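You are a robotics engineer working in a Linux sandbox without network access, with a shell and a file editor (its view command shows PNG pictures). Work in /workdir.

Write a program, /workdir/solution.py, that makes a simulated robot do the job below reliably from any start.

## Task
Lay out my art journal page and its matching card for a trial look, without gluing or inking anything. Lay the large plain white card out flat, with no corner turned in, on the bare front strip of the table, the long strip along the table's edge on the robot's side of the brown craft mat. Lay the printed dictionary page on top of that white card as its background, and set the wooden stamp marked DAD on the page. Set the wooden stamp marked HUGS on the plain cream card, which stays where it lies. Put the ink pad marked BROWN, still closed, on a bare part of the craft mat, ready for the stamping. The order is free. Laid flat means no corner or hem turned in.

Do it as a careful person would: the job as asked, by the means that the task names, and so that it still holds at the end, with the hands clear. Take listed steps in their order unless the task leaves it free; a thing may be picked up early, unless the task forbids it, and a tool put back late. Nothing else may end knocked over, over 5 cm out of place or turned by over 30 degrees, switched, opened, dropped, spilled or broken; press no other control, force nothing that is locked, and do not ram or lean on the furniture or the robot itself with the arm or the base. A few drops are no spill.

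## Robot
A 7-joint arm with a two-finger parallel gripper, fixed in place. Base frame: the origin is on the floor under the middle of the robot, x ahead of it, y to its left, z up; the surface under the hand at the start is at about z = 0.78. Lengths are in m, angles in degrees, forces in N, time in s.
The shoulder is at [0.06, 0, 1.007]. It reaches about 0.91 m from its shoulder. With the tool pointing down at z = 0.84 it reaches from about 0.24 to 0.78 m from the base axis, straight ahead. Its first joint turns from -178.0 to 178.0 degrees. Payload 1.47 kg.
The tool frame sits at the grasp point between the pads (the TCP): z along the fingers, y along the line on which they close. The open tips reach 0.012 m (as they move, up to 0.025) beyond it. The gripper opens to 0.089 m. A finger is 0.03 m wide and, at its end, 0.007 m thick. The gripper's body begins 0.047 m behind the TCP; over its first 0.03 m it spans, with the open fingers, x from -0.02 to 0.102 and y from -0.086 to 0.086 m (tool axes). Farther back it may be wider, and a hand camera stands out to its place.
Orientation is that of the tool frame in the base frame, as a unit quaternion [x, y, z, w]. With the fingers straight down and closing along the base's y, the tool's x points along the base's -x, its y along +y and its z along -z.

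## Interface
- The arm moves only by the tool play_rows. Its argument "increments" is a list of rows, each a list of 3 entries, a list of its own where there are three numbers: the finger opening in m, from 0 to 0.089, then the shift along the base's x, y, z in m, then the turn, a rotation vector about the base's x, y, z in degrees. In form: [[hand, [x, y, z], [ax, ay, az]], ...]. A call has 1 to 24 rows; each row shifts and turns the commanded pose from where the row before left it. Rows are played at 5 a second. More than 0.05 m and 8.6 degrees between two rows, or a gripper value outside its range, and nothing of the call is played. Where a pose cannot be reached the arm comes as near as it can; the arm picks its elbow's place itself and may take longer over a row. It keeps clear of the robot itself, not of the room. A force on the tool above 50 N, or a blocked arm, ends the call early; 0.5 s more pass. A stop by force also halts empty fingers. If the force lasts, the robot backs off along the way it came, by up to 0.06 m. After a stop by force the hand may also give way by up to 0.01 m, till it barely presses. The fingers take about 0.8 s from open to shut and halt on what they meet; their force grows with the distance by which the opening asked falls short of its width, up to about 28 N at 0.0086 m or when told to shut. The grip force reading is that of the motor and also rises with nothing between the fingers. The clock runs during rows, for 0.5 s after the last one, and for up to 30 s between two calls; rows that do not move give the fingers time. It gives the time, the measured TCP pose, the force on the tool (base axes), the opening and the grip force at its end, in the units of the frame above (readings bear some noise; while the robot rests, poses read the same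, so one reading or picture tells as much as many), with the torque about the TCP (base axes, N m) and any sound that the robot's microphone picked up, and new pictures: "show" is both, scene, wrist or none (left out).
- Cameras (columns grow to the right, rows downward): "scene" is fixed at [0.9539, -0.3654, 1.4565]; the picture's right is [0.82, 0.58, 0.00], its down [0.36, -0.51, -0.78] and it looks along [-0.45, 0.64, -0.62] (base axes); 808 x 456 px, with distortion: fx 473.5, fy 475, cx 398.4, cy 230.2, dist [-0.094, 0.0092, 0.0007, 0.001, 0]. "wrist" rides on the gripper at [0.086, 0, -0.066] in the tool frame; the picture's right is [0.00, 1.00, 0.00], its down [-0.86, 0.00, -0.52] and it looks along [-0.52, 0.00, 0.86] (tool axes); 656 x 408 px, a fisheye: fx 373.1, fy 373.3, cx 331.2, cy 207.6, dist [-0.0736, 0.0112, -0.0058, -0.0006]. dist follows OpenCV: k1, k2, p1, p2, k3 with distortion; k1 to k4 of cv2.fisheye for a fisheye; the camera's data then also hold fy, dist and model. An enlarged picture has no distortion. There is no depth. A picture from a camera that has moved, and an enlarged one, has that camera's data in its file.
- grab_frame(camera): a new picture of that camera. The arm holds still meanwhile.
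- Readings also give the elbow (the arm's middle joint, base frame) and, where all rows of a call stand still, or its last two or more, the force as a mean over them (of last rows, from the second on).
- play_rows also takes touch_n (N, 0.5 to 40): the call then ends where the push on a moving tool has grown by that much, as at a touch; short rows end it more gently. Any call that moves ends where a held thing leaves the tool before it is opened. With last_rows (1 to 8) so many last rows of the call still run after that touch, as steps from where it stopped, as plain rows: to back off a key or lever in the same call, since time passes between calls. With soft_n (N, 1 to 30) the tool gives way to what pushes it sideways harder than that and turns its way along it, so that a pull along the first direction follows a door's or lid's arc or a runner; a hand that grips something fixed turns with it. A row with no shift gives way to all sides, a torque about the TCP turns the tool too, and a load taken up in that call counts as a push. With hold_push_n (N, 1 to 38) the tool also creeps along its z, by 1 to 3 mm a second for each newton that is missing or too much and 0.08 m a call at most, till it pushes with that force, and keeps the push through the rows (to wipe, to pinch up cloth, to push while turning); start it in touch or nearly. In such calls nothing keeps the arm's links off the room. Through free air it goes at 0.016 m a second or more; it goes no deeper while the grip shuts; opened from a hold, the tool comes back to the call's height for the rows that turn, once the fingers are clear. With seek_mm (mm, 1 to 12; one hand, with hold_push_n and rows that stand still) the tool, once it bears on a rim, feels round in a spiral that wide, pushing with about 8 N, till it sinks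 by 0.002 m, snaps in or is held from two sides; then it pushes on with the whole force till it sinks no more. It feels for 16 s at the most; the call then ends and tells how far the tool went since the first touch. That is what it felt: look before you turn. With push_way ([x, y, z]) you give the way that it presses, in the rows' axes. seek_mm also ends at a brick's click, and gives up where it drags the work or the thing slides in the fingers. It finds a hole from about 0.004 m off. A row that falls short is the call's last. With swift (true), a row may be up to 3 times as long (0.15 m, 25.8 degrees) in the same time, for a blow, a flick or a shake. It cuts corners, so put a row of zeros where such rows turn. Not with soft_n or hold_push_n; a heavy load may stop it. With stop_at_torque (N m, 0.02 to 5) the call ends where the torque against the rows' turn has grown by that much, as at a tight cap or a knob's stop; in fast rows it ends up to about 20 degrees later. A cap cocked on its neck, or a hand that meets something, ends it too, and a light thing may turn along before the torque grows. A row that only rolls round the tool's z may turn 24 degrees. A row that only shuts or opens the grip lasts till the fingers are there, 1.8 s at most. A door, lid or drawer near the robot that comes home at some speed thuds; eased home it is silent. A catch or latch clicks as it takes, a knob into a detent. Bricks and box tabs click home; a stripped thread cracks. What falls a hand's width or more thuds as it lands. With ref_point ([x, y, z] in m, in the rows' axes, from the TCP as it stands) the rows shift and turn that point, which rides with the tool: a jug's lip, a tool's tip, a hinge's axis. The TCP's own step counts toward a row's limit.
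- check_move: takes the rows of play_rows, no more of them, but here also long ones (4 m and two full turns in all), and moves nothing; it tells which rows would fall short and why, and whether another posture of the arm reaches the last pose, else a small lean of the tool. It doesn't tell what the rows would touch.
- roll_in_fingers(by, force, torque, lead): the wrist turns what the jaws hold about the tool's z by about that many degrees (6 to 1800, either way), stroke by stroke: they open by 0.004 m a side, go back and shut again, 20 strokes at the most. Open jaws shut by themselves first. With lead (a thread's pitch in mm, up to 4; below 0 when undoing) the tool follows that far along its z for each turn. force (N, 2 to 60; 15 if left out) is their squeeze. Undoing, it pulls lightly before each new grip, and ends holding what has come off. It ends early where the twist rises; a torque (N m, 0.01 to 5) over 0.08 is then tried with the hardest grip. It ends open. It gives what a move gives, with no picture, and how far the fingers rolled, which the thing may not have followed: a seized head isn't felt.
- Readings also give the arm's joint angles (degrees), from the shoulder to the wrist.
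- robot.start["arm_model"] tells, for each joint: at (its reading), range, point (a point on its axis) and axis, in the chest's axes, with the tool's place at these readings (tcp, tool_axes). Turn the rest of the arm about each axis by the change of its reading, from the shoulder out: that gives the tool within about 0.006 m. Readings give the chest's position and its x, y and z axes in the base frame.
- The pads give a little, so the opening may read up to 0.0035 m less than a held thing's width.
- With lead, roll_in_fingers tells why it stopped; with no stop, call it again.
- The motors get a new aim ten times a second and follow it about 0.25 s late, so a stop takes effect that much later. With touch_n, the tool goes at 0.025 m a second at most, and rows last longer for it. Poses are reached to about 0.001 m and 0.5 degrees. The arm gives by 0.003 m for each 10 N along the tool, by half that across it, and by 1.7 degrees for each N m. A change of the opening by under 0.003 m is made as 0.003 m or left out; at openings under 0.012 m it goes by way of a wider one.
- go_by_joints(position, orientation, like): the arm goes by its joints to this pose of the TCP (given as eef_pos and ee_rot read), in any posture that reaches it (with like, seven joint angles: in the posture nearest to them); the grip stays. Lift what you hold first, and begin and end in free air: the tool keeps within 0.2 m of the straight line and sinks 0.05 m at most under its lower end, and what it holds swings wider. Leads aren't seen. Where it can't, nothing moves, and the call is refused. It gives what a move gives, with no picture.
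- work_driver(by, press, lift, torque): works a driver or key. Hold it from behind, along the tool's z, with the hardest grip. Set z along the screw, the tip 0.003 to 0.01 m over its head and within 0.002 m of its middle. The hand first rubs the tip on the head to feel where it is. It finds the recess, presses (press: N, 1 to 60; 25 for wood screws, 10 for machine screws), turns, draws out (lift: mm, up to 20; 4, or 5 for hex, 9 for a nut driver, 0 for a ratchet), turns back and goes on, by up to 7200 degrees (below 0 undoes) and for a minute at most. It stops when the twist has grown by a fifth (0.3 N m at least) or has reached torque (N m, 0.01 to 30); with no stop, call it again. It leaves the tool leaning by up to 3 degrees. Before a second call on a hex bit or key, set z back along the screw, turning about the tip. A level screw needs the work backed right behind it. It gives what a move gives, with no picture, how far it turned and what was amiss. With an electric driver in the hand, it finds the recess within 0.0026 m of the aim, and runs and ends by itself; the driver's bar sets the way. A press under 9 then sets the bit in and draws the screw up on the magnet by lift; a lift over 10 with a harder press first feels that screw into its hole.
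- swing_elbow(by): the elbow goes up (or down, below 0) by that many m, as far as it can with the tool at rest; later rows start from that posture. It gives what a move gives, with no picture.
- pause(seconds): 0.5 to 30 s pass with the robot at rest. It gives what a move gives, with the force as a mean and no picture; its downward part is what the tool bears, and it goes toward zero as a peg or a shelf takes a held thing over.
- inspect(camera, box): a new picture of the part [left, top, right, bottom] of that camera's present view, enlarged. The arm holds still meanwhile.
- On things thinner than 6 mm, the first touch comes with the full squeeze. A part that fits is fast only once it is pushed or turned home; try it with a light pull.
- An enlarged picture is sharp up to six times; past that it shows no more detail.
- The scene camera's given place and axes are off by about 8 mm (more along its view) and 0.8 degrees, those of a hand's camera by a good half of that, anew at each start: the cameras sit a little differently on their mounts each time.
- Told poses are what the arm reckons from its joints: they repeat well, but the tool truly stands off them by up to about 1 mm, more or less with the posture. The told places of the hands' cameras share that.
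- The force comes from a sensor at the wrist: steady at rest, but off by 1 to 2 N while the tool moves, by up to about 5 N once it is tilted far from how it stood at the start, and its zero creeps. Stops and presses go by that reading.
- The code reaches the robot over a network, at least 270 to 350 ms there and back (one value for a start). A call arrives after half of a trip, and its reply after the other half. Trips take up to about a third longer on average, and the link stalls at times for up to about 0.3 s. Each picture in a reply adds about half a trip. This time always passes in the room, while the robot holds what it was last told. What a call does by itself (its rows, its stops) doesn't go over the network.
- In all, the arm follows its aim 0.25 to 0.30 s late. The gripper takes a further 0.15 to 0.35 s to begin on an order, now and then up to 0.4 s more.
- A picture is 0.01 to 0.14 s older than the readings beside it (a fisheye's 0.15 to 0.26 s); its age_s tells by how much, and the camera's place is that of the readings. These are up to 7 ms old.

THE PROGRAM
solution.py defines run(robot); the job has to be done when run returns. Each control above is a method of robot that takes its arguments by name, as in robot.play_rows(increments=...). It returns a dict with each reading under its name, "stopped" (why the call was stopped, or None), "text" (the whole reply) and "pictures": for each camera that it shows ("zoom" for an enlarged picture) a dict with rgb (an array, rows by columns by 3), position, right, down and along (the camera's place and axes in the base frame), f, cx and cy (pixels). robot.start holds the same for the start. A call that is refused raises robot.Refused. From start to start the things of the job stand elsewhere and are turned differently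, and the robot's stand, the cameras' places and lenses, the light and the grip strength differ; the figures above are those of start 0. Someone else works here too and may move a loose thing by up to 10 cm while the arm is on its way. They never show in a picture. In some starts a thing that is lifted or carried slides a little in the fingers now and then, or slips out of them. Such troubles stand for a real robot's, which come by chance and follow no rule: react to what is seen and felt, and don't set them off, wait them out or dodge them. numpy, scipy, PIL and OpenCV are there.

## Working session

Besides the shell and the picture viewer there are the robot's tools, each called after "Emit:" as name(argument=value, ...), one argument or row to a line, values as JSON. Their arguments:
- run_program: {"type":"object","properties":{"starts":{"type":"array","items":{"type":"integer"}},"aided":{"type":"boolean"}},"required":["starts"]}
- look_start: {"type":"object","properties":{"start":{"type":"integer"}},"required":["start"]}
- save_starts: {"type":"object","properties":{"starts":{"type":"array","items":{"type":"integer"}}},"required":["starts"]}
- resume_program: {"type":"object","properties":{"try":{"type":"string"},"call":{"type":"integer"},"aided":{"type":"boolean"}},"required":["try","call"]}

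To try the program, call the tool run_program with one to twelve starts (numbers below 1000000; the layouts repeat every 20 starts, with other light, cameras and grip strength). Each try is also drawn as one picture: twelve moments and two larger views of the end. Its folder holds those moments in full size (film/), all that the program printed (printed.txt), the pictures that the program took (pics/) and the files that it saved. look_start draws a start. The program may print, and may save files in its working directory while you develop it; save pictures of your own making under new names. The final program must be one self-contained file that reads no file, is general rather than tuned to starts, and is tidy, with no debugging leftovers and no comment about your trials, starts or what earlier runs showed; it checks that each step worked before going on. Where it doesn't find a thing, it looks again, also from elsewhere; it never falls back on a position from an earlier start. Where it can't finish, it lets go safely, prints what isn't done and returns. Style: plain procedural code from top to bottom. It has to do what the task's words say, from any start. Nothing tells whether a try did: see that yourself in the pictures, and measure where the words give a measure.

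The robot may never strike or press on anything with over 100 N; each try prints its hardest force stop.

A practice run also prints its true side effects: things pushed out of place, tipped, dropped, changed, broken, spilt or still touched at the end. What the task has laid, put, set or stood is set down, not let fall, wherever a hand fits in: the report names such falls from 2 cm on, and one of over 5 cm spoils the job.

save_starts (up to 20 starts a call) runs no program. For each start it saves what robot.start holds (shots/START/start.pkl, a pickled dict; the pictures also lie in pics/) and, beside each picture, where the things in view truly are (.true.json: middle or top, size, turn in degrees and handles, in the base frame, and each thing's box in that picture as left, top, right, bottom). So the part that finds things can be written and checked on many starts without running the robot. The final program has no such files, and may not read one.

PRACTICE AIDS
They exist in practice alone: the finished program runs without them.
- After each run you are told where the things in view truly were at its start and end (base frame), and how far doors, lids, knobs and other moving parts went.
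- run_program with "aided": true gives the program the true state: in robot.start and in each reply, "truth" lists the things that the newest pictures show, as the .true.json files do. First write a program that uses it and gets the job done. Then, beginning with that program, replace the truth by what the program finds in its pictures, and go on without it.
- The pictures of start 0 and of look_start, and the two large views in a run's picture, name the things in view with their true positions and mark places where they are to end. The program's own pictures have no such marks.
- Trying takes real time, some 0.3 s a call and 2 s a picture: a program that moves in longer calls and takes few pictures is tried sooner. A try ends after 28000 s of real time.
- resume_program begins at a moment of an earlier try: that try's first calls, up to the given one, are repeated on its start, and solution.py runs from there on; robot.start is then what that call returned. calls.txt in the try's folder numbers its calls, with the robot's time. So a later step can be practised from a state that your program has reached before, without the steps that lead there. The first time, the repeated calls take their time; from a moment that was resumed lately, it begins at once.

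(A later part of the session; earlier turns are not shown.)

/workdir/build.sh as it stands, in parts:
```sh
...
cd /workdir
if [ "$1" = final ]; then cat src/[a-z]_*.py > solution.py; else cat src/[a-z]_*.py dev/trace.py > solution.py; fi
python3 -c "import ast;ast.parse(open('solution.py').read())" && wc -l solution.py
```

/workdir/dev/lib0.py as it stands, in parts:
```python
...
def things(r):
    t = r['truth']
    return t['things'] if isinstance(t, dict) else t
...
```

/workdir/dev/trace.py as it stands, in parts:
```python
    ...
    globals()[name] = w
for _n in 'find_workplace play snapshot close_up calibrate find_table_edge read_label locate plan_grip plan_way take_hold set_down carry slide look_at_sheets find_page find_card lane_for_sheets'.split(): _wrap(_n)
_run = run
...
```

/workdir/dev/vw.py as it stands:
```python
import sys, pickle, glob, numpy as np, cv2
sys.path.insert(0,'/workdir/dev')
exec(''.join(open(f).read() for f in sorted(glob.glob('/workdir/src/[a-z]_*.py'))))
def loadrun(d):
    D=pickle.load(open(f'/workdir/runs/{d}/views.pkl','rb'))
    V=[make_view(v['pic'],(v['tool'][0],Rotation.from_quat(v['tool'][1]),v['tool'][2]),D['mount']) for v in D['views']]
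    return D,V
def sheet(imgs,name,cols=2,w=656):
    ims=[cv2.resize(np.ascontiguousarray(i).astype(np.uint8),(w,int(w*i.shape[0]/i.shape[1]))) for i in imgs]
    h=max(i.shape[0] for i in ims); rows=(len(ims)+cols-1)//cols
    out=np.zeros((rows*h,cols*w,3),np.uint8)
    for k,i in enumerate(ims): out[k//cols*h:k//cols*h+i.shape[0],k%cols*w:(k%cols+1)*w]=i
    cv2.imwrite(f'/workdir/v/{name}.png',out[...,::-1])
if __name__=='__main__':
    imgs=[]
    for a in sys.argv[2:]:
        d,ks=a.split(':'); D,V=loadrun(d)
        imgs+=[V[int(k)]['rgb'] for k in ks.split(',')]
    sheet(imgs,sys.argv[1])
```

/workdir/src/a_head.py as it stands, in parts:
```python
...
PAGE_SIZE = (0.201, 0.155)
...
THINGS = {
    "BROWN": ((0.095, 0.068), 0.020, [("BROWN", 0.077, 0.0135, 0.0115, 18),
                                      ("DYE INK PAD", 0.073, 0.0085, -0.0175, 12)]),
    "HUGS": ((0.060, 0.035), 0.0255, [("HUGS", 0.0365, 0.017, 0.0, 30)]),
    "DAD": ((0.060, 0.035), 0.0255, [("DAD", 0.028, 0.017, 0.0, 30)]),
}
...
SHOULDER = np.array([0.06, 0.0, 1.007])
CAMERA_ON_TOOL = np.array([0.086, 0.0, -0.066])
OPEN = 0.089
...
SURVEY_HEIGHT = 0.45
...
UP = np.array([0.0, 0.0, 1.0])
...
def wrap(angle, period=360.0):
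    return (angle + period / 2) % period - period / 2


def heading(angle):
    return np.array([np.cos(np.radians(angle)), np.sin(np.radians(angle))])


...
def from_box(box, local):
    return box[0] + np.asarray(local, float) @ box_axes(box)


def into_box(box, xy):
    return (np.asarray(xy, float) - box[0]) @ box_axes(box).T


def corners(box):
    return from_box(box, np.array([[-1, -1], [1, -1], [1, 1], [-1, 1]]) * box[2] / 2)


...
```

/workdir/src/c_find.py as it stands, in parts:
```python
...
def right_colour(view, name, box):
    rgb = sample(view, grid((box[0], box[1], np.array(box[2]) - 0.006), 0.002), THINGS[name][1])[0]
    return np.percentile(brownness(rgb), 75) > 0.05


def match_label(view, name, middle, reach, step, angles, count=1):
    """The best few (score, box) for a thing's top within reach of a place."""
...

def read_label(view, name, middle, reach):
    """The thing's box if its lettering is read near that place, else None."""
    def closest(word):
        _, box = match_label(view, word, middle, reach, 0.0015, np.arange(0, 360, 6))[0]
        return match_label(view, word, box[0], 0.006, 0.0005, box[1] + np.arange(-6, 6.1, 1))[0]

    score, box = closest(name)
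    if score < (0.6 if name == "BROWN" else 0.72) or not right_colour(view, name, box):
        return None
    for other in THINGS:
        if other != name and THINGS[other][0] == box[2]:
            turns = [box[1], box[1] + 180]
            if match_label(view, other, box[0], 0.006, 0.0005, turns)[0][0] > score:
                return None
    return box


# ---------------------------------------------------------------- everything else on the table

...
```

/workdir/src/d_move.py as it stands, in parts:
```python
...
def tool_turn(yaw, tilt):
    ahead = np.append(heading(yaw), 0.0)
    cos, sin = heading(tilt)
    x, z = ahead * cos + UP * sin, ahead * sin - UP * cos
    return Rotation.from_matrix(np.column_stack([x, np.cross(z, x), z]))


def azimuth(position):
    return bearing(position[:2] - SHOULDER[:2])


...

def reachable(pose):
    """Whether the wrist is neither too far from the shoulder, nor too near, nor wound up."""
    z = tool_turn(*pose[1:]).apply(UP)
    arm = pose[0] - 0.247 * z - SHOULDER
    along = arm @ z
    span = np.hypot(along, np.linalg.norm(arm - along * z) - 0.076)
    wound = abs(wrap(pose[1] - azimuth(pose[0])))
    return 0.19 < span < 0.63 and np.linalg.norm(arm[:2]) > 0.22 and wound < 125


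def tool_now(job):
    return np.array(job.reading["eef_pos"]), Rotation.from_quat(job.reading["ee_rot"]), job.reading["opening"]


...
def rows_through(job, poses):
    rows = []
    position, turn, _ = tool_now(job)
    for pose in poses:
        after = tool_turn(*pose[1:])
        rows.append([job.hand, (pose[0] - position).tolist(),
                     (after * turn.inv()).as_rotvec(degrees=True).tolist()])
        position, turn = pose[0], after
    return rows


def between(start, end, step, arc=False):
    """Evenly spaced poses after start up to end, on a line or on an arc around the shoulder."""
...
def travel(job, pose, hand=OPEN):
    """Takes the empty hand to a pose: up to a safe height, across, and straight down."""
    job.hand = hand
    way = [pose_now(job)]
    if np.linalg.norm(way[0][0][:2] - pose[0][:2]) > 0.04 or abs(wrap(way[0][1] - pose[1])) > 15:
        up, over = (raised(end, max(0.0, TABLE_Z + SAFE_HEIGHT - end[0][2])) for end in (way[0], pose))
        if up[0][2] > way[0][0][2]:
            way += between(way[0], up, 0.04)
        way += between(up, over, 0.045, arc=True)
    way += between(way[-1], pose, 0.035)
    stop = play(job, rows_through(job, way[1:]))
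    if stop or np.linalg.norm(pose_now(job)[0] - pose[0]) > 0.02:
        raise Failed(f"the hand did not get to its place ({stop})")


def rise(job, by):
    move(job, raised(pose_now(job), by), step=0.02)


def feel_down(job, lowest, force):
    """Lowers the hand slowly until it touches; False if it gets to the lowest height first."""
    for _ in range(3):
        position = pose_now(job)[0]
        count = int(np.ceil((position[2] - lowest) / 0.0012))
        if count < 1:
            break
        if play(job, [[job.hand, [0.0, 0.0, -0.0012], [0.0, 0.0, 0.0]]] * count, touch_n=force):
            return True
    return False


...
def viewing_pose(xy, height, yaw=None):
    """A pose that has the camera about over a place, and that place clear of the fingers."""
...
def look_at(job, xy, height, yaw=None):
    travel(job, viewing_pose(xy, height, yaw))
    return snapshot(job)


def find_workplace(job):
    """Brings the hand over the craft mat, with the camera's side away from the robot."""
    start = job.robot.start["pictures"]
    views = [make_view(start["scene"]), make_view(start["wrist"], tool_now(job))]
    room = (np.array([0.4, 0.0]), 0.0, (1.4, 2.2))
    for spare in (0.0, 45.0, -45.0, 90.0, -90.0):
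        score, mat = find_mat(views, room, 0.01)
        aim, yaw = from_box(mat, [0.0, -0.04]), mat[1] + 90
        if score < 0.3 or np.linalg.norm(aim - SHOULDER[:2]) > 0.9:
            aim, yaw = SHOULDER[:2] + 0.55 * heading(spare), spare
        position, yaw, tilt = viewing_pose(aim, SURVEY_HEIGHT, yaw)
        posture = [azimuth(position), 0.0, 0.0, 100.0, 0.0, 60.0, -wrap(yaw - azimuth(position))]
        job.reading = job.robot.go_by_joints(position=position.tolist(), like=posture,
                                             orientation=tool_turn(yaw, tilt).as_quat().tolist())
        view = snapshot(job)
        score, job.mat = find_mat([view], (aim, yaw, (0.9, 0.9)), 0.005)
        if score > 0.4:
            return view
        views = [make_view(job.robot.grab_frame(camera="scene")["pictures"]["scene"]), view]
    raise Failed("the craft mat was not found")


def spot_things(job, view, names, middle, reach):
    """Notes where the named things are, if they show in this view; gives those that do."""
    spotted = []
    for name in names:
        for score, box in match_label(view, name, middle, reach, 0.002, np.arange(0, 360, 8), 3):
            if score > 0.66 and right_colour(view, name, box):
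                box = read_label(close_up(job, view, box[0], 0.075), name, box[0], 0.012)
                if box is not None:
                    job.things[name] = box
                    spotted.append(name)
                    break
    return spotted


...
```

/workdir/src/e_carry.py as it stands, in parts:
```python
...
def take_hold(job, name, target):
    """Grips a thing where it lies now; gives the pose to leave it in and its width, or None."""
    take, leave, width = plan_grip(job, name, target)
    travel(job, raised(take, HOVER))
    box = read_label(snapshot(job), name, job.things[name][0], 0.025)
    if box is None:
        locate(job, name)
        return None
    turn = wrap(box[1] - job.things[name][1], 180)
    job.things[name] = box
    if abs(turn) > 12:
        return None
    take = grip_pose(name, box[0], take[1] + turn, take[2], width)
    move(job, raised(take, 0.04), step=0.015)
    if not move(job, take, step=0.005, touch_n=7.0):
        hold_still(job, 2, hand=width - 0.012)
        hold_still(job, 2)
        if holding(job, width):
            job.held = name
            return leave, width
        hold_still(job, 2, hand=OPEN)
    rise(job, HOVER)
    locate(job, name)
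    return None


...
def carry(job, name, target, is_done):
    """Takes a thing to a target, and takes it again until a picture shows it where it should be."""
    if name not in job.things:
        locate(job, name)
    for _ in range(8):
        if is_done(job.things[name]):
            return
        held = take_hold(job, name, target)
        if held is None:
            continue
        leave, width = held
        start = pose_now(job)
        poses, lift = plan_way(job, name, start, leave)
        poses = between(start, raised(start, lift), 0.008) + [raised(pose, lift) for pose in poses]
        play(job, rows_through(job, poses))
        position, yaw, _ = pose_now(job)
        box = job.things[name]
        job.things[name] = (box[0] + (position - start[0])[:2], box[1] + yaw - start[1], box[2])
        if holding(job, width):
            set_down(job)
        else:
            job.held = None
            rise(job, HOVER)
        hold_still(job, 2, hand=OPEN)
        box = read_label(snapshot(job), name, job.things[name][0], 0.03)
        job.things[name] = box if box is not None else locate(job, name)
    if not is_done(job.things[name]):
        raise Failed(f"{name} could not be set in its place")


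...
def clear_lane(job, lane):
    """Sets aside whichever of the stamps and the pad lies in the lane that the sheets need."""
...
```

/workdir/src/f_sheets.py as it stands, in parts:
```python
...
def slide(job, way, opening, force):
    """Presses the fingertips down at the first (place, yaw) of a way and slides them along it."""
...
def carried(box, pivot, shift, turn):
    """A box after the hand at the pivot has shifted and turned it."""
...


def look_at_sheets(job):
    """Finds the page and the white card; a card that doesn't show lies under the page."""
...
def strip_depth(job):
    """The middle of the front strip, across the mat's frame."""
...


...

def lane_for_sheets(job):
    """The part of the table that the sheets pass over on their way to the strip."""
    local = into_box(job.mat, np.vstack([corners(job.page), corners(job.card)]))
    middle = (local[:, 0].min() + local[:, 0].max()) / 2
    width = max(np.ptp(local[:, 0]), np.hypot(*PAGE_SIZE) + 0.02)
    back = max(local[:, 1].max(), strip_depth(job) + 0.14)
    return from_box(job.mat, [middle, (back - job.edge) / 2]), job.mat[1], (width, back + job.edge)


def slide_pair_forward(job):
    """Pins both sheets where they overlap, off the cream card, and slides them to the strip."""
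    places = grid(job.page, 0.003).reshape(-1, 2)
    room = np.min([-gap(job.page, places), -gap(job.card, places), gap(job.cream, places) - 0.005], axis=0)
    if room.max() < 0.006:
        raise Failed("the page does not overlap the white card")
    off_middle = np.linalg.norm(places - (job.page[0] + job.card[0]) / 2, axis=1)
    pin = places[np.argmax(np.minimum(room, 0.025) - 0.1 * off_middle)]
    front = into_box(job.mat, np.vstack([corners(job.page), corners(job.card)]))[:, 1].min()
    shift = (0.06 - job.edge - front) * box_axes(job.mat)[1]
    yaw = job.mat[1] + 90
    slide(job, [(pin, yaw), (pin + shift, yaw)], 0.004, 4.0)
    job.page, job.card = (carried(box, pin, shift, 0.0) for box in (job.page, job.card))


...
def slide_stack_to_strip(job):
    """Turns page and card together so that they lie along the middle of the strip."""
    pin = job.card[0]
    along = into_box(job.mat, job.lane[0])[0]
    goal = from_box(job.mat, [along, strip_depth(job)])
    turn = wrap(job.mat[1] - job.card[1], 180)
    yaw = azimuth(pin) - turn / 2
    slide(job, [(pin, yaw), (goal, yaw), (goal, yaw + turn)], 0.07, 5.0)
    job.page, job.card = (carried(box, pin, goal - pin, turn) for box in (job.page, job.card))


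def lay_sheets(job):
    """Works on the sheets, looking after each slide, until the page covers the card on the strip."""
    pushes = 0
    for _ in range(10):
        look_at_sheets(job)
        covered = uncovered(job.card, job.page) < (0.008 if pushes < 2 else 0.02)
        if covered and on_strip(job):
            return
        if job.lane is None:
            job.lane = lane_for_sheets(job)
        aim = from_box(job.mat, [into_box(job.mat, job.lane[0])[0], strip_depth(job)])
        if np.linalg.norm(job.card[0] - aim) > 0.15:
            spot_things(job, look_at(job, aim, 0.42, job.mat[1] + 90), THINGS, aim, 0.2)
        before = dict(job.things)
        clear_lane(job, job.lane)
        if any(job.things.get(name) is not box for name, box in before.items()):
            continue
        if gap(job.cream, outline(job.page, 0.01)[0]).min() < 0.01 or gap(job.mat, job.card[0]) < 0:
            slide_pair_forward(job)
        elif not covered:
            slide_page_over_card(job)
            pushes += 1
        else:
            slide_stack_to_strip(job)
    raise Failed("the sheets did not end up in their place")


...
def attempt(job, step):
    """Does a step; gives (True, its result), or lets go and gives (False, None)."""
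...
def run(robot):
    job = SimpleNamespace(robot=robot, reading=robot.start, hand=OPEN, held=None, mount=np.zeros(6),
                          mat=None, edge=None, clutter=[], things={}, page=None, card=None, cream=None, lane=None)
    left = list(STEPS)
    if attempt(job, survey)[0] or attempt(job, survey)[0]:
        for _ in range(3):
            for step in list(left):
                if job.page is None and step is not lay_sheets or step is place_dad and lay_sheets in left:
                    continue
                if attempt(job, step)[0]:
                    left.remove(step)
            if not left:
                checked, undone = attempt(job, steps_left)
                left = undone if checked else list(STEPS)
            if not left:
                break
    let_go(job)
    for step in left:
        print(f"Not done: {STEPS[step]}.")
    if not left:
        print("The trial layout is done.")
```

```bash
cd /workdir; python3 - <<'E'
def sub(f,a,b,n=1):
    s=open(f).read(); assert s.count(a)>=1,(f,a); open(f,'w').write(s.replace(a,b))
f='src/c_find.py'
s=open(f).read()
old=s[s.index("def read_label"):s.index("# ---------------------------------------------------------------- everything else")]
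new='''def read_label(view, name, middle, reach, known=False):
    """The thing's box if its lettering is read near that place, else None; a known thing is believed sooner."""
    _, box = match_label(view, name, middle, reach, 0.0015, np.arange(0, 360, 6))[0]
    score, box = match_label(view, name, box[0], 0.006, 0.0005, box[1] + np.arange(-6, 6.1, 1))[0]
    if score < (0.66 if name == "BROWN" else 0.74) - 0.1 * known or not (known or right_colour(view, name, box)):
        return None
    for other in THINGS:
        if other != name and THINGS[other][0] == box[2]:
            if match_label(view, other, box[0], 0.006, 0.0005, [box[1], box[1] + 180])[0][0] > score:
                return None
    return box


'''
open(f,'w').write(s.replace(old,new))
f='src/d_move.py'
s=open(f).read()
old=s[s.index("def reachable"):s.index("def tool_now")]
new='''def wrist_place(pose):
    """How far the wrist is from the shoulder, and from the upright axis through the shoulder."""
    z = tool_turn(*pose[1:]).apply(UP)
    arm = pose[0] - 0.247 * z - SHOULDER
    along = arm @ z
    return np.hypot(along, np.linalg.norm(arm - along * z) - 0.076), np.linalg.norm(arm[:2])


def reachable(pose):
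    """Whether the wrist is neither too far from the shoulder, nor too near, nor wound up."""
    span, radius = wrist_place(pose)
    return 0.19 < span < LONGEST_SPAN and radius > 0.22 and abs(wrap(pose[1] - azimuth(pose[0]))) < 125


def drawn_in(pose):
    """The pose, taken toward the shoulder as far as the arm's length asks."""
    for _ in range(4):
        excess = max(0.0, wrist_place(pose)[0] - LONGEST_SPAN)
        pose = pose[0] - excess * np.append(heading(azimuth(pose[0])), 0.0), pose[1], pose[2]
    return pose


'''
s=s.replace(old,new)
open(f,'w').write(s)
sub(f,"    for pose in poses:\n        after =","    for pose in map(drawn_in, poses):\n        after =")
sub(f,"way += between(up, over, 0.045, arc=True)","way += between(up, over, 0.04, arc=True)")
sub(f,"way += between(way[0], up, 0.04)","way += between(way[0], up, 0.035)")
sub(f,'''def rise(job, by):''','''def go_upright(job, pose):
    """Goes to a high pose by the joints, in the posture that has the elbow on top."""
    position, yaw, tilt = pose
    posture = [azimuth(position), 0.0, 0.0, 100.0, 0.0, 60.0, -wrap(yaw - azimuth(position))]
    job.reading = job.robot.go_by_joints(position=position.tolist(), like=posture,
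                                         orientation=tool_turn(yaw, tilt).as_quat().tolist())


def rise(job, by):''')
sub(f,'''    travel(job, viewing_pose(xy, height, yaw))
''','''    pose = viewing_pose(xy, height, yaw)
    travel(job, pose)
    if abs(job.reading["joint angles"][2]) > 30:
        go_upright(job, pose)
''')
sub(f,'''        position, yaw, tilt = viewing_pose(aim, SURVEY_HEIGHT, yaw)
        posture = [azimuth(position), 0.0, 0.0, 100.0, 0.0, 60.0, -wrap(yaw - azimuth(position))]
        job.reading = job.robot.go_by_joints(position=position.tolist(), like=posture,
                                             orientation=tool_turn(yaw, tilt).as_quat().tolist())
''','''        go_upright(job, viewing_pose(aim, SURVEY_HEIGHT, yaw))
''')
sub(f,"if score > 0.66 and right_colour","if score > 0.6 and right_colour")
sub('src/a_head.py',"CAMERA_ON_TOOL =","LONGEST_SPAN = 0.63\nCAMERA_ON_TOOL =")
f='src/e_carry.py'
sub(f,"job.things[name][0], 0.025)","job.things[name][0], 0.025, known=True)")
sub(f,"job.things[name][0], 0.03)","job.things[name][0], 0.03, known=True)")
f='src/f_sheets.py'
s=open(f).read()
old=s[s.index("def lane_for_sheets"):s.index("def slide_pair_forward")]
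new='''def lane_for_sheets(job):
    """The part of the table that the sheets and the fingers still have to pass over."""
    swept = (job.goal, job.mat[1], (np.hypot(*PAGE_SIZE),) * 2)
    local = into_box(job.mat, np.vstack([corners(job.page), corners(job.card), corners(swept)]))
    low, high = local.min(axis=0) - 0.01, local.max(axis=0) + 0.01
    return from_box(job.mat, (low + high) / 2), job.mat[1], high - low


'''
s=s.replace(old,new)
open(f,'w').write(s)
sub(f,'''    along = into_box(job.mat, job.lane[0])[0]
    goal = from_box(job.mat, [along, strip_depth(job)])
''','')
sub(f,"slide(job, [(pin, yaw), (goal, yaw), (goal, yaw + turn)], 0.07, 5.0)","slide(job, [(pin, yaw), (job.goal, yaw), (job.goal, yaw + turn)], 0.07, 5.0)")
sub(f,"carried(box, pin, goal - pin, turn)","carried(box, pin, job.goal - pin, turn)")
sub(f,'''        if job.lane is None:
            job.lane = lane_for_sheets(job)
        aim = from_box(job.mat, [into_box(job.mat, job.lane[0])[0], strip_depth(job)])
        if np.linalg.norm(job.card[0] - aim) > 0.15:
            spot_things(job, look_at(job, aim, 0.42, job.mat[1] + 90), THINGS, aim, 0.2)
        before = dict(job.things)
        clear_lane(job, job.lane)
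''','''        if job.goal is None:
            job.goal = from_box(job.mat, [into_box(job.mat, (job.page[0] + job.card[0]) / 2)[0], strip_depth(job)])
        if np.linalg.norm(job.card[0] - job.goal) > 0.15:
            view = look_at(job, job.goal, 0.42, job.mat[1] + 90)
        spot_things(job, view, THINGS, job.goal, 0.22)
        before = dict(job.things)
        clear_lane(job, lane_for_sheets(job))
''')
sub(f,'''    for _ in range(10):
        look_at_sheets(job)
''','''    for _ in range(10):
        view = look_at_sheets(job)
''')
sub(f,"lane=None","goal=None")
sub(f,'''        for _ in range(3):
            for step in list(left):
                if job.page is None and step is not lay_sheets or step is place_dad and lay_sheets in left:
                    continue
                if attempt(job, step)[0]:
                    left.remove(step)
''','''        for _ in range(4):
            for step in list(left):
                if (step is lay_sheets or lay_sheets not in left) and attempt(job, step)[0]:
                    left.remove(step)
''')
sub('dev/trace.py',"find_workplace play","find_workplace go_upright play")
E
./build.sh
```

```text
1237 solution.py
```

Emit:
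run_program(
  starts=[0,16,3],
)

```text
start 0: the program ran to its end; ended at 266 s after 134 calls; force stops 0; side effects: cream card was pushed out of place; picture: runs/007_start0/film.png
truly, at the start (base frame, m): white journal card middle [0.545, 0.559, 0.781], its own corners [[0.423, 0.541, 0.781], [0.518, 0.438, 0.781], [0.667, 0.576, 0.781], [0.573, 0.679, 0.781]], 100% lying open; table front strip top [0.361, 0.29, 0.78], turned -45.0 degrees; dictionary page middle [0.64, 0.502, 0.781], its own corners [[0.518, 0.469, 0.781], [0.641, 0.375, 0.783], [0.761, 0.536, 0.783], [0.639, 0.629, 0.781]], 100% lying open; rubber stamp middle [0.304, 0.487, 0.793], turned 47.0 degrees; rubber stamp middle [0.8, 0.036, 0.793], turned 18.0 degrees; cream card panel middle [0.694, 0.468, 0.781], its own corners [[0.616, 0.407, 0.781], [0.722, 0.374, 0.781], [0.771, 0.528, 0.781], [0.665, 0.562, 0.781]], 100% lying open; ink pad middle [0.56, 0.098, 0.788], turned -27.0 degrees; craft mat top [0.58, 0.552, 0.78], turned -45.0 degrees; brown ink pad lid middle [0.56, 0.098, 0.798], turned to -0.0 degrees (shut 0.0, open 105.0)
truly, at the end (base frame, m): white journal card middle [0.366, 0.306, 0.78], its own corners [[0.341, 0.427, 0.78], [0.244, 0.327, 0.781], [0.39, 0.185, 0.78], [0.487, 0.286, 0.78]], 100% lying open; table front strip top [0.361, 0.29, 0.78], turned -45.0 degrees; dictionary page middle [0.357, 0.298, 0.781], its own corners [[0.338, 0.423, 0.781], [0.23, 0.311, 0.783], [0.377, 0.173, 0.783], [0.483, 0.284, 0.781]], 100% lying open; rubber stamp middle [0.359, 0.298, 0.793], turned 30.0 degrees; rubber stamp middle [0.699, 0.475, 0.793], turned 52.0 degrees; cream card panel middle [0.749, 0.575, 0.781], its own corners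 [[0.664, 0.526, 0.781], [0.764, 0.478, 0.781], [0.833, 0.625, 0.781], [0.733, 0.672, 0.781]], 100% lying open; ink pad middle [0.525, 0.51, 0.789], turned 3.0 degrees; craft mat top [0.58, 0.552, 0.78], turned -45.0 degrees; brown ink pad lid middle [0.525, 0.511, 0.799], turned to 1.2 degrees (shut 0.0, open 105.0); marker cap middle [0.758, 0.401, 0.787], turned -28.0 degrees; marker middle [0.731, 0.348, 0.787], turned -28.0 degrees; blue ink pad lid middle [0.824, 0.683, 0.798], turned to -0.0 degrees (shut 0.0, open 105.0); ink pad middle [0.824, 0.683, 0.788], turned -45.0 degrees; plywood plaque middle [0.912, 0.594, 0.782], turned -48.0 degrees; bear picture card middle [0.912, 0.368, 0.781], its own corners [[0.855, 0.367, 0.782], [0.899, 0.313, 0.781], [0.969, 0.369, 0.781], [0.925, 0.424, 0.782]], 100% lying open; mixing dish middle [0.979, 0.485, 0.793], turned -45.0 degrees
truly, parts that move: brown ink pad lid turns from 0 (shut) to 105 (open) degrees: -0 at the start, -0 to 6.3 on the way, 1.2 at the end; screw handle turns from 0 (shut) to 360 (open) degrees: 0 at the start, 0 to 0 on the way, 0 at the end; press crank turns from 0 (shut) to 360 (open) degrees: -0 at the start, -0 to -0 on the way, -0 at the end; blue ink pad lid turns from 0 (shut) to 105 (open) degrees: -0 at the start, -0 to -0 on the way, -0 at the end; embossing folder turns from 0 (shut) to 97 (open) degrees: -0 at the start, -0 to -0 on the way, -0 at the end; press carriage slides from 0 (shut) to 265 (open) mm: -0 at the start, -0 to -0 on the way, -0 at the end; press platen slides from 0 (shut) to 41 (open) mm: 0 at the start, 0 to 0 on the way, 0 at the end
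Trouble: HUGS is out of reach
Trouble: HUGS is out of reach
Trouble: HUGS is out of reach
Not done: the HUGS stamp set on the cream card.

start 16: the program ran to its end; ended at 290 s after 145 calls; force stops 0; side effects: none; picture: runs/007_start16/film.png
truly, at the start (base frame, m): white journal card middle [0.475, 0.629, 0.781], its own corners [[0.352, 0.612, 0.781], [0.447, 0.509, 0.781], [0.597, 0.646, 0.781], [0.502, 0.749, 0.781]], 100% lying open; table front strip top [0.29, 0.361, 0.78], turned -45.0 degrees; dictionary page middle [0.569, 0.573, 0.781], its own corners [[0.447, 0.539, 0.781], [0.571, 0.445, 0.783], [0.691, 0.607, 0.783], [0.568, 0.699, 0.781]], 100% lying open; rubber stamp middle [0.189, 0.354, 0.793], turned 120.0 degrees; rubber stamp middle [0.711, 0.228, 0.793], turned 169.0 degrees; cream card panel middle [0.623, 0.538, 0.781], its own corners [[0.546, 0.478, 0.781], [0.652, 0.444, 0.781], [0.7, 0.599, 0.781], [0.595, 0.632, 0.781]], 100% lying open; ink pad middle [0.427, 0.361, 0.788], turned 40.0 degrees; craft mat top [0.509, 0.622, 0.78], turned -45.0 degrees
truly, at the end (base frame, m): white journal card middle [0.295, 0.373, 0.78], its own corners [[0.27, 0.493, 0.78], [0.173, 0.392, 0.781], [0.32, 0.252, 0.78], [0.416, 0.353, 0.78]], 100% lying open; table front strip top [0.29, 0.361, 0.78], turned -45.0 degrees; dictionary page middle [0.287, 0.364, 0.781], its own corners [[0.268, 0.49, 0.781], [0.16, 0.378, 0.783], [0.306, 0.24, 0.783], [0.412, 0.35, 0.781]], 100% lying open; rubber stamp middle [0.288, 0.37, 0.793], turned 103.0 degrees; rubber stamp middle [0.623, 0.54, 0.794], turned -166.0 degrees; cream card panel middle [0.622, 0.538, 0.781], its own corners [[0.545, 0.477, 0.781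], [0.651, 0.444, 0.781], [0.7, 0.599, 0.781], [0.594, 0.632, 0.781]], 100% lying open; ink pad middle [0.451, 0.581, 0.789], turned 56.0 degrees; craft mat top [0.509, 0.622, 0.78], turned -45.0 degrees; brown ink pad lid middle [0.451, 0.581, 0.798], turned to 0.0 degrees (shut 0.0, open 105.0); marker middle [0.66, 0.419, 0.787], turned -28.0 degrees; marker cap middle [0.688, 0.472, 0.787], turned -28.0 degrees; burnisher middle [0.256, 0.759, 0.783], turned 42.0 degrees; glue stick cap middle [0.396, 0.898, 0.863], turned -45.0 degrees; glue stick middle [0.396, 0.898, 0.823], turned -45.0 degrees
truly, parts that move: brown ink pad lid turns from 0 (shut) to 105 (open) degrees: -0 at the start, -0 to -0 on the way, 0 at the end; screw handle turns from 0 (shut) to 360 (open) degrees: 0 at the start, 0 to 0 on the way, 0 at the end; press platen slides from 0 (shut) to 41 (open) mm: 0 at the start, 0 to 0 on the way, 0 at the end; press crank turns from 0 (shut) to 360 (open) degrees: -0 at the start, -0 to -0 on the way, -0 at the end; blue ink pad lid turns from 0 (shut) to 105 (open) degrees: -0 at the start, -0 to -0 on the way, -0 at the end
The trial layout is done.

start 3: the program ran to its end; ended at 265 s after 130 calls; force stops 0; side effects: none; picture: runs/007_start3/film.png
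truly, at the start (base frame, m): white journal card middle [0.545, 0.559, 0.781], its own corners [[0.423, 0.541, 0.781], [0.518, 0.438, 0.781], [0.667, 0.576, 0.781], [0.573, 0.679, 0.781]], 100% lying open; table front strip top [0.361, 0.29, 0.78], turned -45.0 degrees; dictionary page middle [0.64, 0.502, 0.781], its own corners [[0.518, 0.469, 0.781], [0.641, 0.375, 0.783], [0.761, 0.536, 0.783], [0.639, 0.629, 0.781]], 100% lying open; rubber stamp middle [0.029, 0.61, 0.793], turned -65.0 degrees; rubber stamp middle [0.795, 0.282, 0.793], turned 170.0 degrees; cream card panel middle [0.694, 0.468, 0.781], its own corners [[0.616, 0.407, 0.781], [0.722, 0.374, 0.781], [0.771, 0.528, 0.781], [0.665, 0.562, 0.781]], 100% lying open; ink pad middle [0.462, 0.131, 0.788], turned -117.0 degrees; craft mat top [0.58, 0.552, 0.78], turned -45.0 degrees; brown ink pad lid middle [0.462, 0.131, 0.798], turned to -0.0 degrees (shut 0.0, open 105.0)
truly, at the end (base frame, m): white journal card middle [0.367, 0.305, 0.78], its own corners [[0.343, 0.426, 0.78], [0.246, 0.326, 0.781], [0.391, 0.184, 0.78], [0.489, 0.284, 0.78]], 100% lying open; table front strip top [0.361, 0.29, 0.78], turned -45.0 degrees; dictionary page middle [0.363, 0.3, 0.781], its own corners [[0.344, 0.426, 0.781], [0.236, 0.314, 0.783], [0.382, 0.176, 0.783], [0.488, 0.286, 0.781]], 100% lying open; rubber stamp middle [0.366, 0.301, 0.793], turned -105.0 degrees; rubber stamp middle [0.695, 0.466, 0.794], turned -159.0 degrees; cream card panel middle [0.694, 0.468, 0.781], its own corners [[0.616, 0.407, 0.781], [0.722, 0.374, 0.781], [0.771, 0.528, 0.781], [0.665, 0.562, 0.781]], 100% lying open; ink pad middle [0.526, 0.51, 0.789], turned -88.0 degrees; craft mat top [0.58, 0.552,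 0.78], turned -45.0 degrees; brown ink pad lid middle [0.526, 0.51, 0.8], turned to 1.7 degrees (shut 0.0, open 105.0)
truly, parts that move: brown ink pad lid turns from 0 (shut) to 105 (open) degrees: -0 at the start, -0 to 2.2 on the way, 1.7 at the end; screw handle turns from 0 (shut) to 360 (open) degrees: 0 at the start, 0 to 0 on the way, 0 at the end; press crank turns from 0 (shut) to 360 (open) degrees: -0 at the start, -0 to -0 on the way, -0 at the end; blue ink pad lid turns from 0 (shut) to 105 (open) degrees: -0 at the start, -0 to -0 on the way, -0 at the end; embossing folder turns from 0 (shut) to 97 (open) degrees: -0 at the start, -0 to -0 on the way, -0 at the end; press carriage slides from 0 (shut) to 265 (open) mm: -0 at the start, -0 to -0 on the way, -0 at the end
The trial layout is done.
```

```bash
cd /workdir; cat > dev/tr.sh <<'E'
#!/bin/bash
grep -v -E "close_up|read_label|find_page|find_card|plan_way|lane_for" /workdir/runs/$1/trace.txt | sed -e 's/stopped in row/row/; s/: the force on the tool changed.*/ touch/' | cut -c1-${2:-170}
E
chmod +x dev/tr.sh; dev/tr.sh 007_start0 | sed -n '10,200p'; grep find_card runs/007_start0/trace.txt | grep 0.162 | sed 's/view.*->//' 
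```

```text
  30.3 calibrate list7 B(0.0000 0.0000 a0.0) -> [[0.0045, 0.0016, -0.0094, 0.0057, -0.0017, -0.0032] B(-0.0018 -0.0061 a0.1) 1334] 
  30.3 find_table_edge list7 B(0.0000 0.0000 a0.0) -> 0.469 
  35.5     snapshot 11 P(-0.0004 -0.0549 h0.2770 y0 t22) q [51.0, 30.1, -5.7, 68.8, 2.6, 59.4, 0.7]
  35.5 look_at_sheets page B(0.0774 0.0065 a97.6) card B(-0.0293 -0.0205 a87.5) cream B(0.1412 0.0203 a117.4) unc 0.1187
  40.4     snapshot 12 P(0.0243 -0.3854 h0.3254 y-0 t22) q [51.6, -37.9, -4.9, 134.6, -4.4, 61.5, 3.4]
  50.9     play 9 {'touch_n': 1.5} P(0.0200 0.0189 h0.0306 y0 t22) F [0.0, -0.2, 0.6] T [0.03, 0.02, 0.02] o 0.0036 row 6 touch
  52.5     play 4 {'hold_push_n': 4.0} P(0.0200 0.0191 h0.0305 y0 t22) F [-1.2, -1.2, 3.7] T [-0.03, 0.06, 0.02] o 0.0036 
  61.5     play 36 {'hold_push_n': 4.0} P(0.0204 -0.2652 h0.0300 y-0 t22) F [0.8, 0.4, 3.9] T [0.03, 0.01, 0.0] o 0.0036 
  63.5 slide  [[(0.0204 0.0140) 45.08] [(0.0204 -0.2700) 45.08]] 0.004 4 -> None 
  66.0     snapshot 15 P(0.0237 -0.3461 h0.2765 y-0 t22) q [53.3, -30.0, -7.1, 137.4, -5.5, 50.5, 4.3]
  66.0 look_at_sheets page B(0.0767 -0.2786 a96.7) card B(-0.0297 -0.3037 a86.5) cream B(0.1412 0.0203 a117.4) unc 0.1179
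  78.0     play 9 {'touch_n': 1.5} P(0.1363 -0.2716 h0.0247 y97 t12) F [-0.1, 0.0, 0.4] T [0.01, -0.01, 0.0] o 0.0595 row 6 touch
  79.6     play 4 {'hold_push_n': 3.0} P(0.1364 -0.2712 h0.0246 y97 t12) F [-0.9, -0.4, 4.0] T [0.0, -0.02, -0.01] o 0.0601 
  83.6     play 15 {'hold_push_n': 3.0} P(0.0343 -0.3072 h0.0245 y87 t11) F [0.1, -0.8, 3.2] T [-0.05, -0.04, 0.0] o 0.0601 
  85.7 slide  [[(0.1462 -0.2704) 141.7] [(0.0842 -0.3106) 131.6] [(0.0447 -0.3082) 131.6]] 0.06 3 -> None 
  90.2     snapshot 18 P(-0.0269 -0.3587 h0.2766 y-0 t22) q [55.5, -32.0, -1.6, 139.1, -5.4, 50.9, 11.7]
  90.2 look_at_sheets page B(-0.0280 -0.3031 a86.4) card B(-0.0325 -0.3028 a86.4) cream B(0.1412 0.0203 a117.4) unc 0.0010
  90.2 plan_grip  DAD (-0.2000 -0.2597) -> [P(-0.1486 -0.2427 h0.0301 y2 t0) P(-0.2000 -0.2597 h0.0301 y9 t0) 0.035] 
  95.5     snapshot 21 P(-0.1491 -0.2425 h0.0947 y2 t-0) q [58.7, 19.8, 5.2, 107.0, -2.1, 53.5, 17.9]
  99.9     play 9 {'touch_n': 7.0} P(-0.1496 -0.2434 h0.0293 y2 t0) F [-0.1, -0.4, 0.1] T [0.06, -0.02, 0.0] o 0.0888 
 103.6 take_hold  DAD (-0.2000 -0.2597) -> [P(-0.2000 -0.2597 h0.0301 y9 t0) 0.035] o 0.0348
 109.3     play 16 {'touch_n': 2.5} P(-0.2006 -0.2593 h0.0299 y9 t0) F [-0.3, 0.0, -0.2] T [0.0, -0.04, -0.01] o 0.0348 row 15 touch
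 114.3 set_down  -> None 
 116.0     snapshot 22 P(-0.2001 -0.2594 h0.0954 y9 t-0) q [63.3, 20.2, 6.5, 106.6, -2.9, 53.5, 17.3]
 116.0 carry  DAD (-0.2000 -0.2597)  -> None 
 119.4     snapshot 23 P(-0.0297 -0.3585 h0.2758 y0 t22) q [55.0, -31.6, -0.8, 138.9, -4.9, 50.9, 11.4]
 119.4 look_at_sheets page B(-0.0281 -0.3031 a86.4) card B(-0.0326 -0.3028 a86.4) cream B(0.1412 0.0203 a117.4) unc 0.0010
 129.4     play 9 {'touch_n': 1.5} P(-0.0413 -0.2948 h0.0227 y50 t12) F [-0.2, 0.0, 0.6] T [0.0, -0.01, 0.0] o 0.0699 row 6 touch
 131.0     play 4 {'hold_push_n': 5.0} P(-0.0412 -0.2942 h0.0224 y50 t12) F [-0.5, -0.8, 5.6] T [-0.06, 0.09, 0.01] o 0.0705 
 144.0     play 52 {'hold_push_n': 5.0} P(0.0308 -0.3184 h0.0222 y-36 t12) F [0.0, -0.1, 6.0] T [0.02, 0.06, 0.05] o 0.0705 
 146.0 slide  [[(-0.0326 -0.3028) 95.18] [(0.0241 -0.3297) 95.18] [(0.0241 -0.3297) 8.743]] 0.07 5 -> None 
 151.5 go_upright  P(0.0241 -0.3870 h0.2766 y0 t22) -> None 
 151.5     snapshot 25 P(0.0237 -0.3863 h0.2763 y0 t22) q [18.7, -41.3, 20.4, 142.5, 19.7, 56.1, -16.4]
 151.5 look_at_sheets page B(0.0215 -0.3332 a0.8) card B(0.0245 -0.3443 a0.5) cream B(0.1412 0.0203 a117.4) unc 0.0054
 151.5 plan_grip  BROWN (-0.0100 -0.0700) -> [P(0.3079 -0.3300 h0.0227 y-73 t0) P(-0.0100 -0.0700 h0.0227 y-42 t0) 0.068] 
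 156.7     snapshot 26 P(0.3079 -0.3303 h0.0881 y-73 t-0) q [-9.9, 16.3, 22.6, 114.9, -7.8, 50.3, 45.1]
 161.1     play 9 {'touch_n': 7.0} P(0.3048 -0.3360 h0.0225 y-72 t0) F [-0.1, -0.2, -0.1] T [0.03, -0.01, 0.0] o 0.0888 
 164.2 take_hold  BROWN (-0.0100 -0.0700) -> [P(-0.0100 -0.0700 h0.0227 y-42 t0) 0.068] o 0.0680
 172.7     play 16 {'touch_n': 2.5} P(-0.0104 -0.0701 h0.0309 y-42 t0) F [-0.3, -0.2, 0.4] T [0.01, 0.03, -0.01] o 0.068 row 8 touch
 177.9 set_down  -> None 
 179.1     snapshot 27 P(-0.0102 -0.0698 h0.0958 y-42 t0) q [34.7, 54.7, 26.8, 53.9, -22.3, 75.5, 53.6]
 179.1 carry  BROWN (-0.0100 -0.0700)  -> None 
 184.6 go_upright  P(0.1412 -0.0347 h0.2466 y0 t22) -> None 
 184.6     snapshot 28 P(0.1414 -0.0341 h0.2466 y-0 t22) q [31.8, 38.6, 5.0, 60.2, 0.8, 59.9, -10.2]
 184.6 plan_grip  HUGS (0.1399 0.0205) -> [P(0.5152 -0.2143 h0.0342 y-28 t25) P(0.1406 0.0137 h0.0342 y6 t25) 0.035] 
 189.9     snapshot 29 P(0.5149 -0.2147 h0.1001 y-28 t25) q [1.5, 41.3, 0.3, 81.4, 11.5, 33.2, -23.6]
 194.9     play 8 {'touch_n': 7.0} P(0.5171 -0.2176 h0.0341 y-27 t25) F [-0.1, -0.1, -0.3] T [0.03, -0.03, 0.02] o 0.0888 
 198.5 take_hold  HUGS (0.1399 0.0205) -> [P(0.1406 0.0137 h0.0342 y6 t25) 0.035] o 0.0348
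 208.4     play 17 {'touch_n': 2.5} P(0.1419 0.0142 h0.0495 y6 t25) F [0.3, -0.1, 0.4] T [0.04, 0.01, 0.01] o 0.0348 row 3 touch
 214.4 set_down  -> None 
 216.0     snapshot 30 P(0.1409 0.0134 h0.1144 y7 t25) q [30.9, 52.7, 7.1, 59.5, 2.2, 43.9, -18.8]
 216.0 carry  HUGS (0.1399 0.0205)  -> None 
 216.0 plan_grip  DAD (0.0230 -0.3387) -> [P(-0.2016 -0.2592 h0.0301 y9 t0) P(0.0230 -0.3387 h0.0301 y-15 t0) 0.035] 
 221.5     snapshot 31 P(-0.2011 -0.2589 h0.0950 y9 t0) q [57.1, 20.6, 13.4, 106.5, -5.5, 53.4, 19.1]
 225.7     play 8 {'touch_n': 7.0} P(-0.2015 -0.2589 h0.0308 y9 t-0) F [-0.2, -0.4, -0.3] T [0.07, -0.02, 0.0] o 0.0888 
 229.4 take_hold  DAD (0.0230 -0.3387) -> [P(0.0230 -0.3387 h0.0301 y-15 t0) 0.035] o 0.0348
 236.6     play 16 {'touch_n': 2.5} P(0.0229 -0.3371 h0.0319 y-15 t0) F [0.1, 0.0, 0.7] T [-0.01, 0.02, 0.0] o 0.0348 row 13 touch
 241.8 set_down  -> None 
 243.6     snapshot 32 P(0.0233 -0.3384 h0.0963 y-15 t0) q [42.5, -2.2, 2.4, 135.7, 0.1, 46.1, 14.6]
 243.6 carry  DAD (0.0230 -0.3387)  -> None 
 247.8     snapshot 33 P(0.1401 -0.0336 h0.2473 y-0 t22) q [32.8, 38.3, 3.4, 60.6, 1.7, 59.4, -10.2]
 253.2     snapshot 36 P(0.0224 -0.3944 h0.2761 y0 t22) q [39.5, -40.4, 4.4, 144.3, 4.3, 54.0, -3.7]
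 253.2 look_at_sheets page B(0.0214 -0.3339 a1.0) card B(0.0214 -0.3339 a1.0) cream B(0.1027 0.1347 a109.7) unc 0.0010
 257.9     snapshot 38 P(-0.0074 -0.1241 h0.2462 y3 t22) q [39.3, 14.8, 9.7, 96.4, -3.9, 47.0, 2.5]
 257.9 locate  BROWN -> B(-0.0095 -0.0690 a48.9) 
 261.4     snapshot 40 P(0.1025 0.0235 h0.2372 y0 t35) q [33.2, 41.6, 8.5, 63.9, -2.3, 40.1, -5.9]
 263.4     snapshot 41 P(0.1022 0.0247 h0.2370 y-0 t35) q [33.3, 41.9, 8.5, 63.4, -2.4, 40.3, -5.9]
 265.4     snapshot 42 P(0.1035 0.0244 h0.2364 y-0 t35) q [33.1, 41.9, 8.6, 63.5, -2.3, 40.2, -6.0]
  35.5 find_card  B(0.1412 0.0203 a117.4) 
 184.6 find_card  B(0.1399 0.0205 a117.4) 
 247.8 find_card  B(0.1027 0.1347 a109.7) 
 261.4 find_card  B(0.1031 0.1357 a109.6) 
 263.4 find_card  B(0.1032 0.1352 a109.6) 
 265.4 find_card  B(0.1029 0.1356 a109.6) 
```

View /workdir/runs/007_start0/film.png

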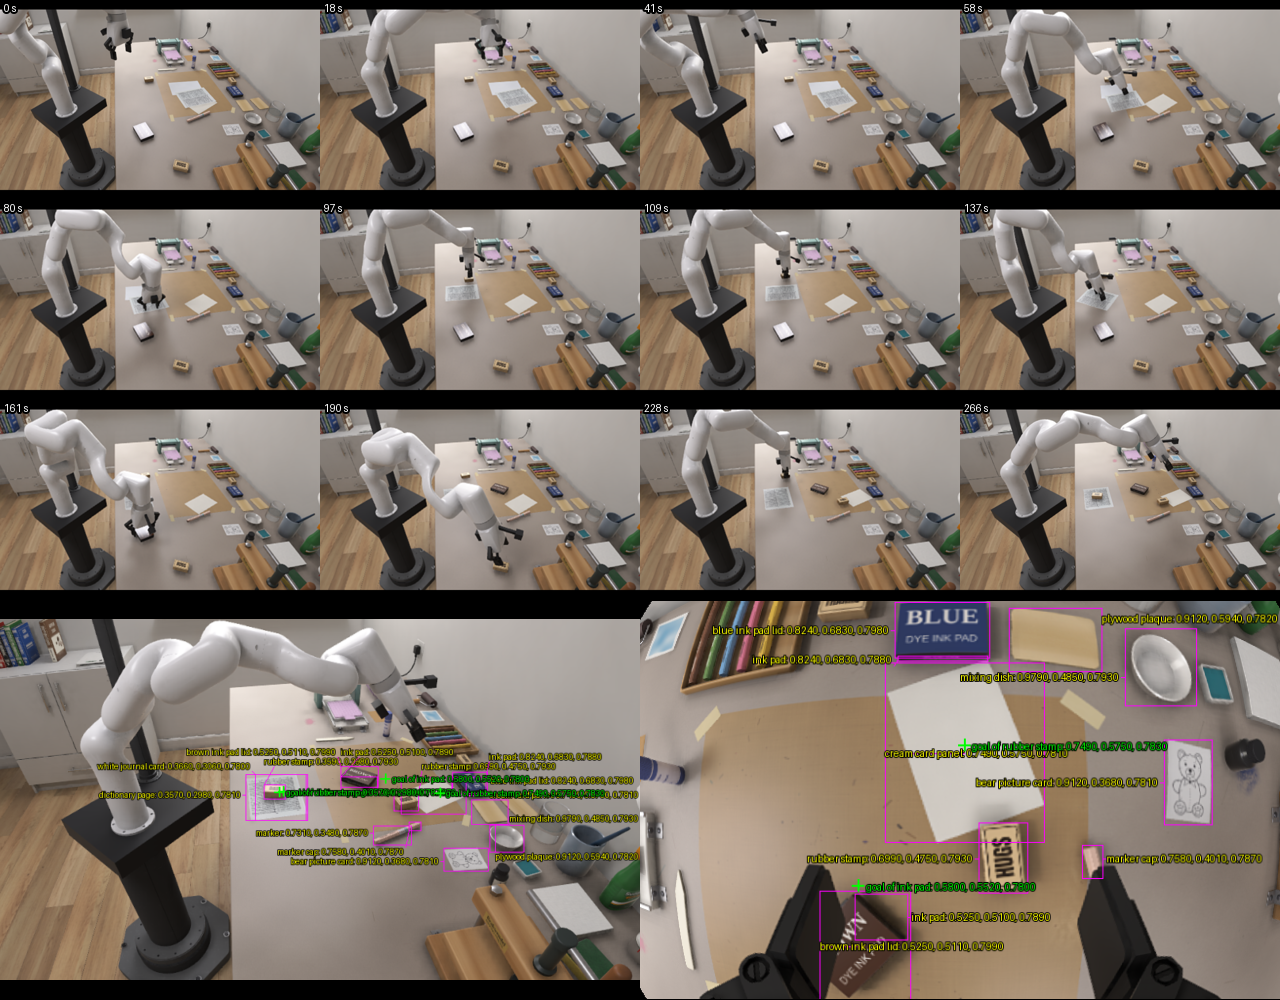

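```bash
cd /workdir; python3 dev/vw.py a 007_start0:29,30,27,32; for s in 16 3; do dev/tr.sh 007_start$s | grep -E "touch_n': (7|2.5|4)|take_hold" ; done; ls runs/007_start0 runs/007_start0/film; sed -n '100,112p' runs/007_start0/calls.txt
```

```text
  49.5     play 9 {'touch_n': 7.0} P(0.1268 -0.2456 h0.0223 y-5 t0) F [0.2, 0.3, 0.0] T [-0.05, 0.05, 0.0] o 0.0888 
  52.6 take_hold  BROWN (0.2800 -0.2603) -> [P(0.2800 -0.2603 h0.0227 y-17 t0) 0.068] o 0.0680
  59.3     play 16 {'touch_n': 2.5} P(0.2807 -0.2597 h0.0225 y-17 t0) F [0.2, 0.0, -0.1] T [-0.01, 0.05, 0.0] o 0.068 row 14 touch
  75.8     play 8 {'touch_n': 7.0} P(-0.0354 -0.4162 h0.0301 y74 t0) F [0.0, 0.2, 0.2] T [-0.02, 0.02, 0.0] o 0.0888 
  79.5 take_hold  DAD (-0.2000 -0.4003) -> [P(-0.2000 -0.4003 h0.0301 y87 t0) 0.035] o 0.0353
  86.3     play 16 {'touch_n': 2.5} P(-0.1998 -0.4005 h0.0304 y87 t-0) F [0.2, 0.5, 0.4] T [-0.05, 0.06, 0.0] o 0.0353 row 14 touch
 194.0     play 8 {'touch_n': 7.0} P(0.2793 -0.2603 h0.0247 y-17 t10) F [0.4, 0.3, 0.0] T [-0.04, 0.07, 0.0] o 0.0884 
 197.2 take_hold  BROWN (-0.0100 -0.0700) -> [P(-0.0096 -0.0718 h0.0250 y11 t10) 0.068] o 0.0680
 206.0     play 16 {'touch_n': 2.5} P(-0.0101 -0.0733 h0.0258 y11 t10) F [0.2, 0.1, 0.6] T [-0.07, 0.05, 0.01] o 0.068 row 14 touch
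 226.2     play 9 {'touch_n': 7.0} P(0.4161 -0.1397 h0.0333 y-56 t25) F [-0.3, 0.6, -0.1] T [-0.08, -0.05, -0.03] o 0.0888 
 229.6 take_hold  HUGS (0.1398 0.0204) -> [P(0.1363 0.0145 h0.0342 y-31 t25) 0.035] o 0.0349
 239.2     play 16 {'touch_n': 2.5} P(0.1361 0.0149 h0.0347 y-31 t25) F [0.0, 0.7, 0.7] T [-0.08, -0.02, -0.03] o 0.0349 row 15 touch
 257.3     play 9 {'touch_n': 7.0} P(-0.1990 -0.4000 h0.0297 y87 t0) F [0.3, 0.4, 0.0] T [-0.07, 0.05, 0.0] o 0.0888 
 260.7 take_hold  DAD (0.0235 -0.3356) -> [P(0.0235 -0.3356 h0.0301 y58 t0) 0.035] o 0.0353
 268.3     play 16 {'touch_n': 2.5} P(0.0233 -0.3354 h0.0306 y58 t0) F [0.1, 0.7, 0.8] T [-0.06, 0.06, 0.0] o 0.0353 row 14 touch
  52.2     play 8 {'touch_n': 7.0} P(0.2145 -0.3799 h0.0231 y18 t0) F [0.2, -0.2, 2.5] T [-0.04, -0.13, 0.0] o 0.0887 
  62.9 take_hold  BROWN (0.2800 -0.3802) -> None o 0.0887
 165.2     play 9 {'touch_n': 7.0} P(0.3104 -0.3725 h0.0216 y12 t-0) F [-0.2, -0.2, 0.1] T [0.05, -0.02, 0.01] o 0.0887 
 168.2 take_hold  BROWN (-0.0100 -0.0700) -> [P(-0.0100 -0.0700 h0.0227 y48 t0) 0.068] o 0.0680
 179.2     play 16 {'touch_n': 2.5} P(-0.0097 -0.0694 h0.0223 y47 t0) F [-0.9, -0.2, 0.6] T [0.05, -0.13, 0.02] o 0.068 row 16 touch
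 199.2     play 9 {'touch_n': 7.0} P(0.3369 -0.0434 h0.0336 y-55 t25) F [-1.1, 1.1, 0.6] T [-0.12, -0.13, -0.04] o 0.0887 
 202.4 take_hold  HUGS (0.1396 0.0204) -> [P(0.1369 0.0142 h0.0342 y-24 t25) 0.035] o 0.0347
 209.8     play 8 {'touch_n': 4.0} P(0.1374 0.0139 h0.0483 y-24 t25) F [-0.7, 0.7, -0.2] T [-0.06, -0.08, -0.04] o 0.0347 
 213.6     play 16 {'touch_n': 2.5} P(0.1373 0.0147 h0.0349 y-24 t25) F [-0.2, 0.9, 1.0] T [-0.1, -0.02, -0.04] o 0.0347 row 15 touch
 232.4     play 9 {'touch_n': 7.0} P(-0.4307 -0.3469 h0.0303 y70 t0) F [-0.1, -0.4, 0.6] T [0.07, -0.04, 0.01] o 0.0887 
 235.7 take_hold  DAD (0.0250 -0.3293) -> [P(0.0250 -0.3293 h0.0301 y29 t0) 0.035] o 0.0347
 246.2     play 16 {'touch_n': 2.5} P(0.0250 -0.3300 h0.0315 y30 t0) F [-0.2, -0.4, 1.0] T [0.06, -0.01, 0.01] o 0.0347 row 14 touch
runs/007_start0:
calls.txt
film
film.png
pics
printed.txt
solution.py
trace.txt
views.pkl

runs/007_start0/film:
00_0s.png
01_18s.png
02_41s.png
03_58s.png
04_80s.png
05_97s.png
06_109s.png
07_137s.png
08_161s.png
09_190s.png
10_228s.png
11_266s.png
100 208.4 s play_rows
101 211.0 s play_rows
102 212.7 s play_rows
103 214.4 s play_rows
104 216.0 s play_rows
105 216.4 s grab_frame
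106 221.5 s play_rows
107 221.8 s grab_frame
108 223.2 s play_rows
109 225.7 s play_rows
110 228.1 s play_rows
111 229.4 s play_rows
112 233.1 s play_rows
```

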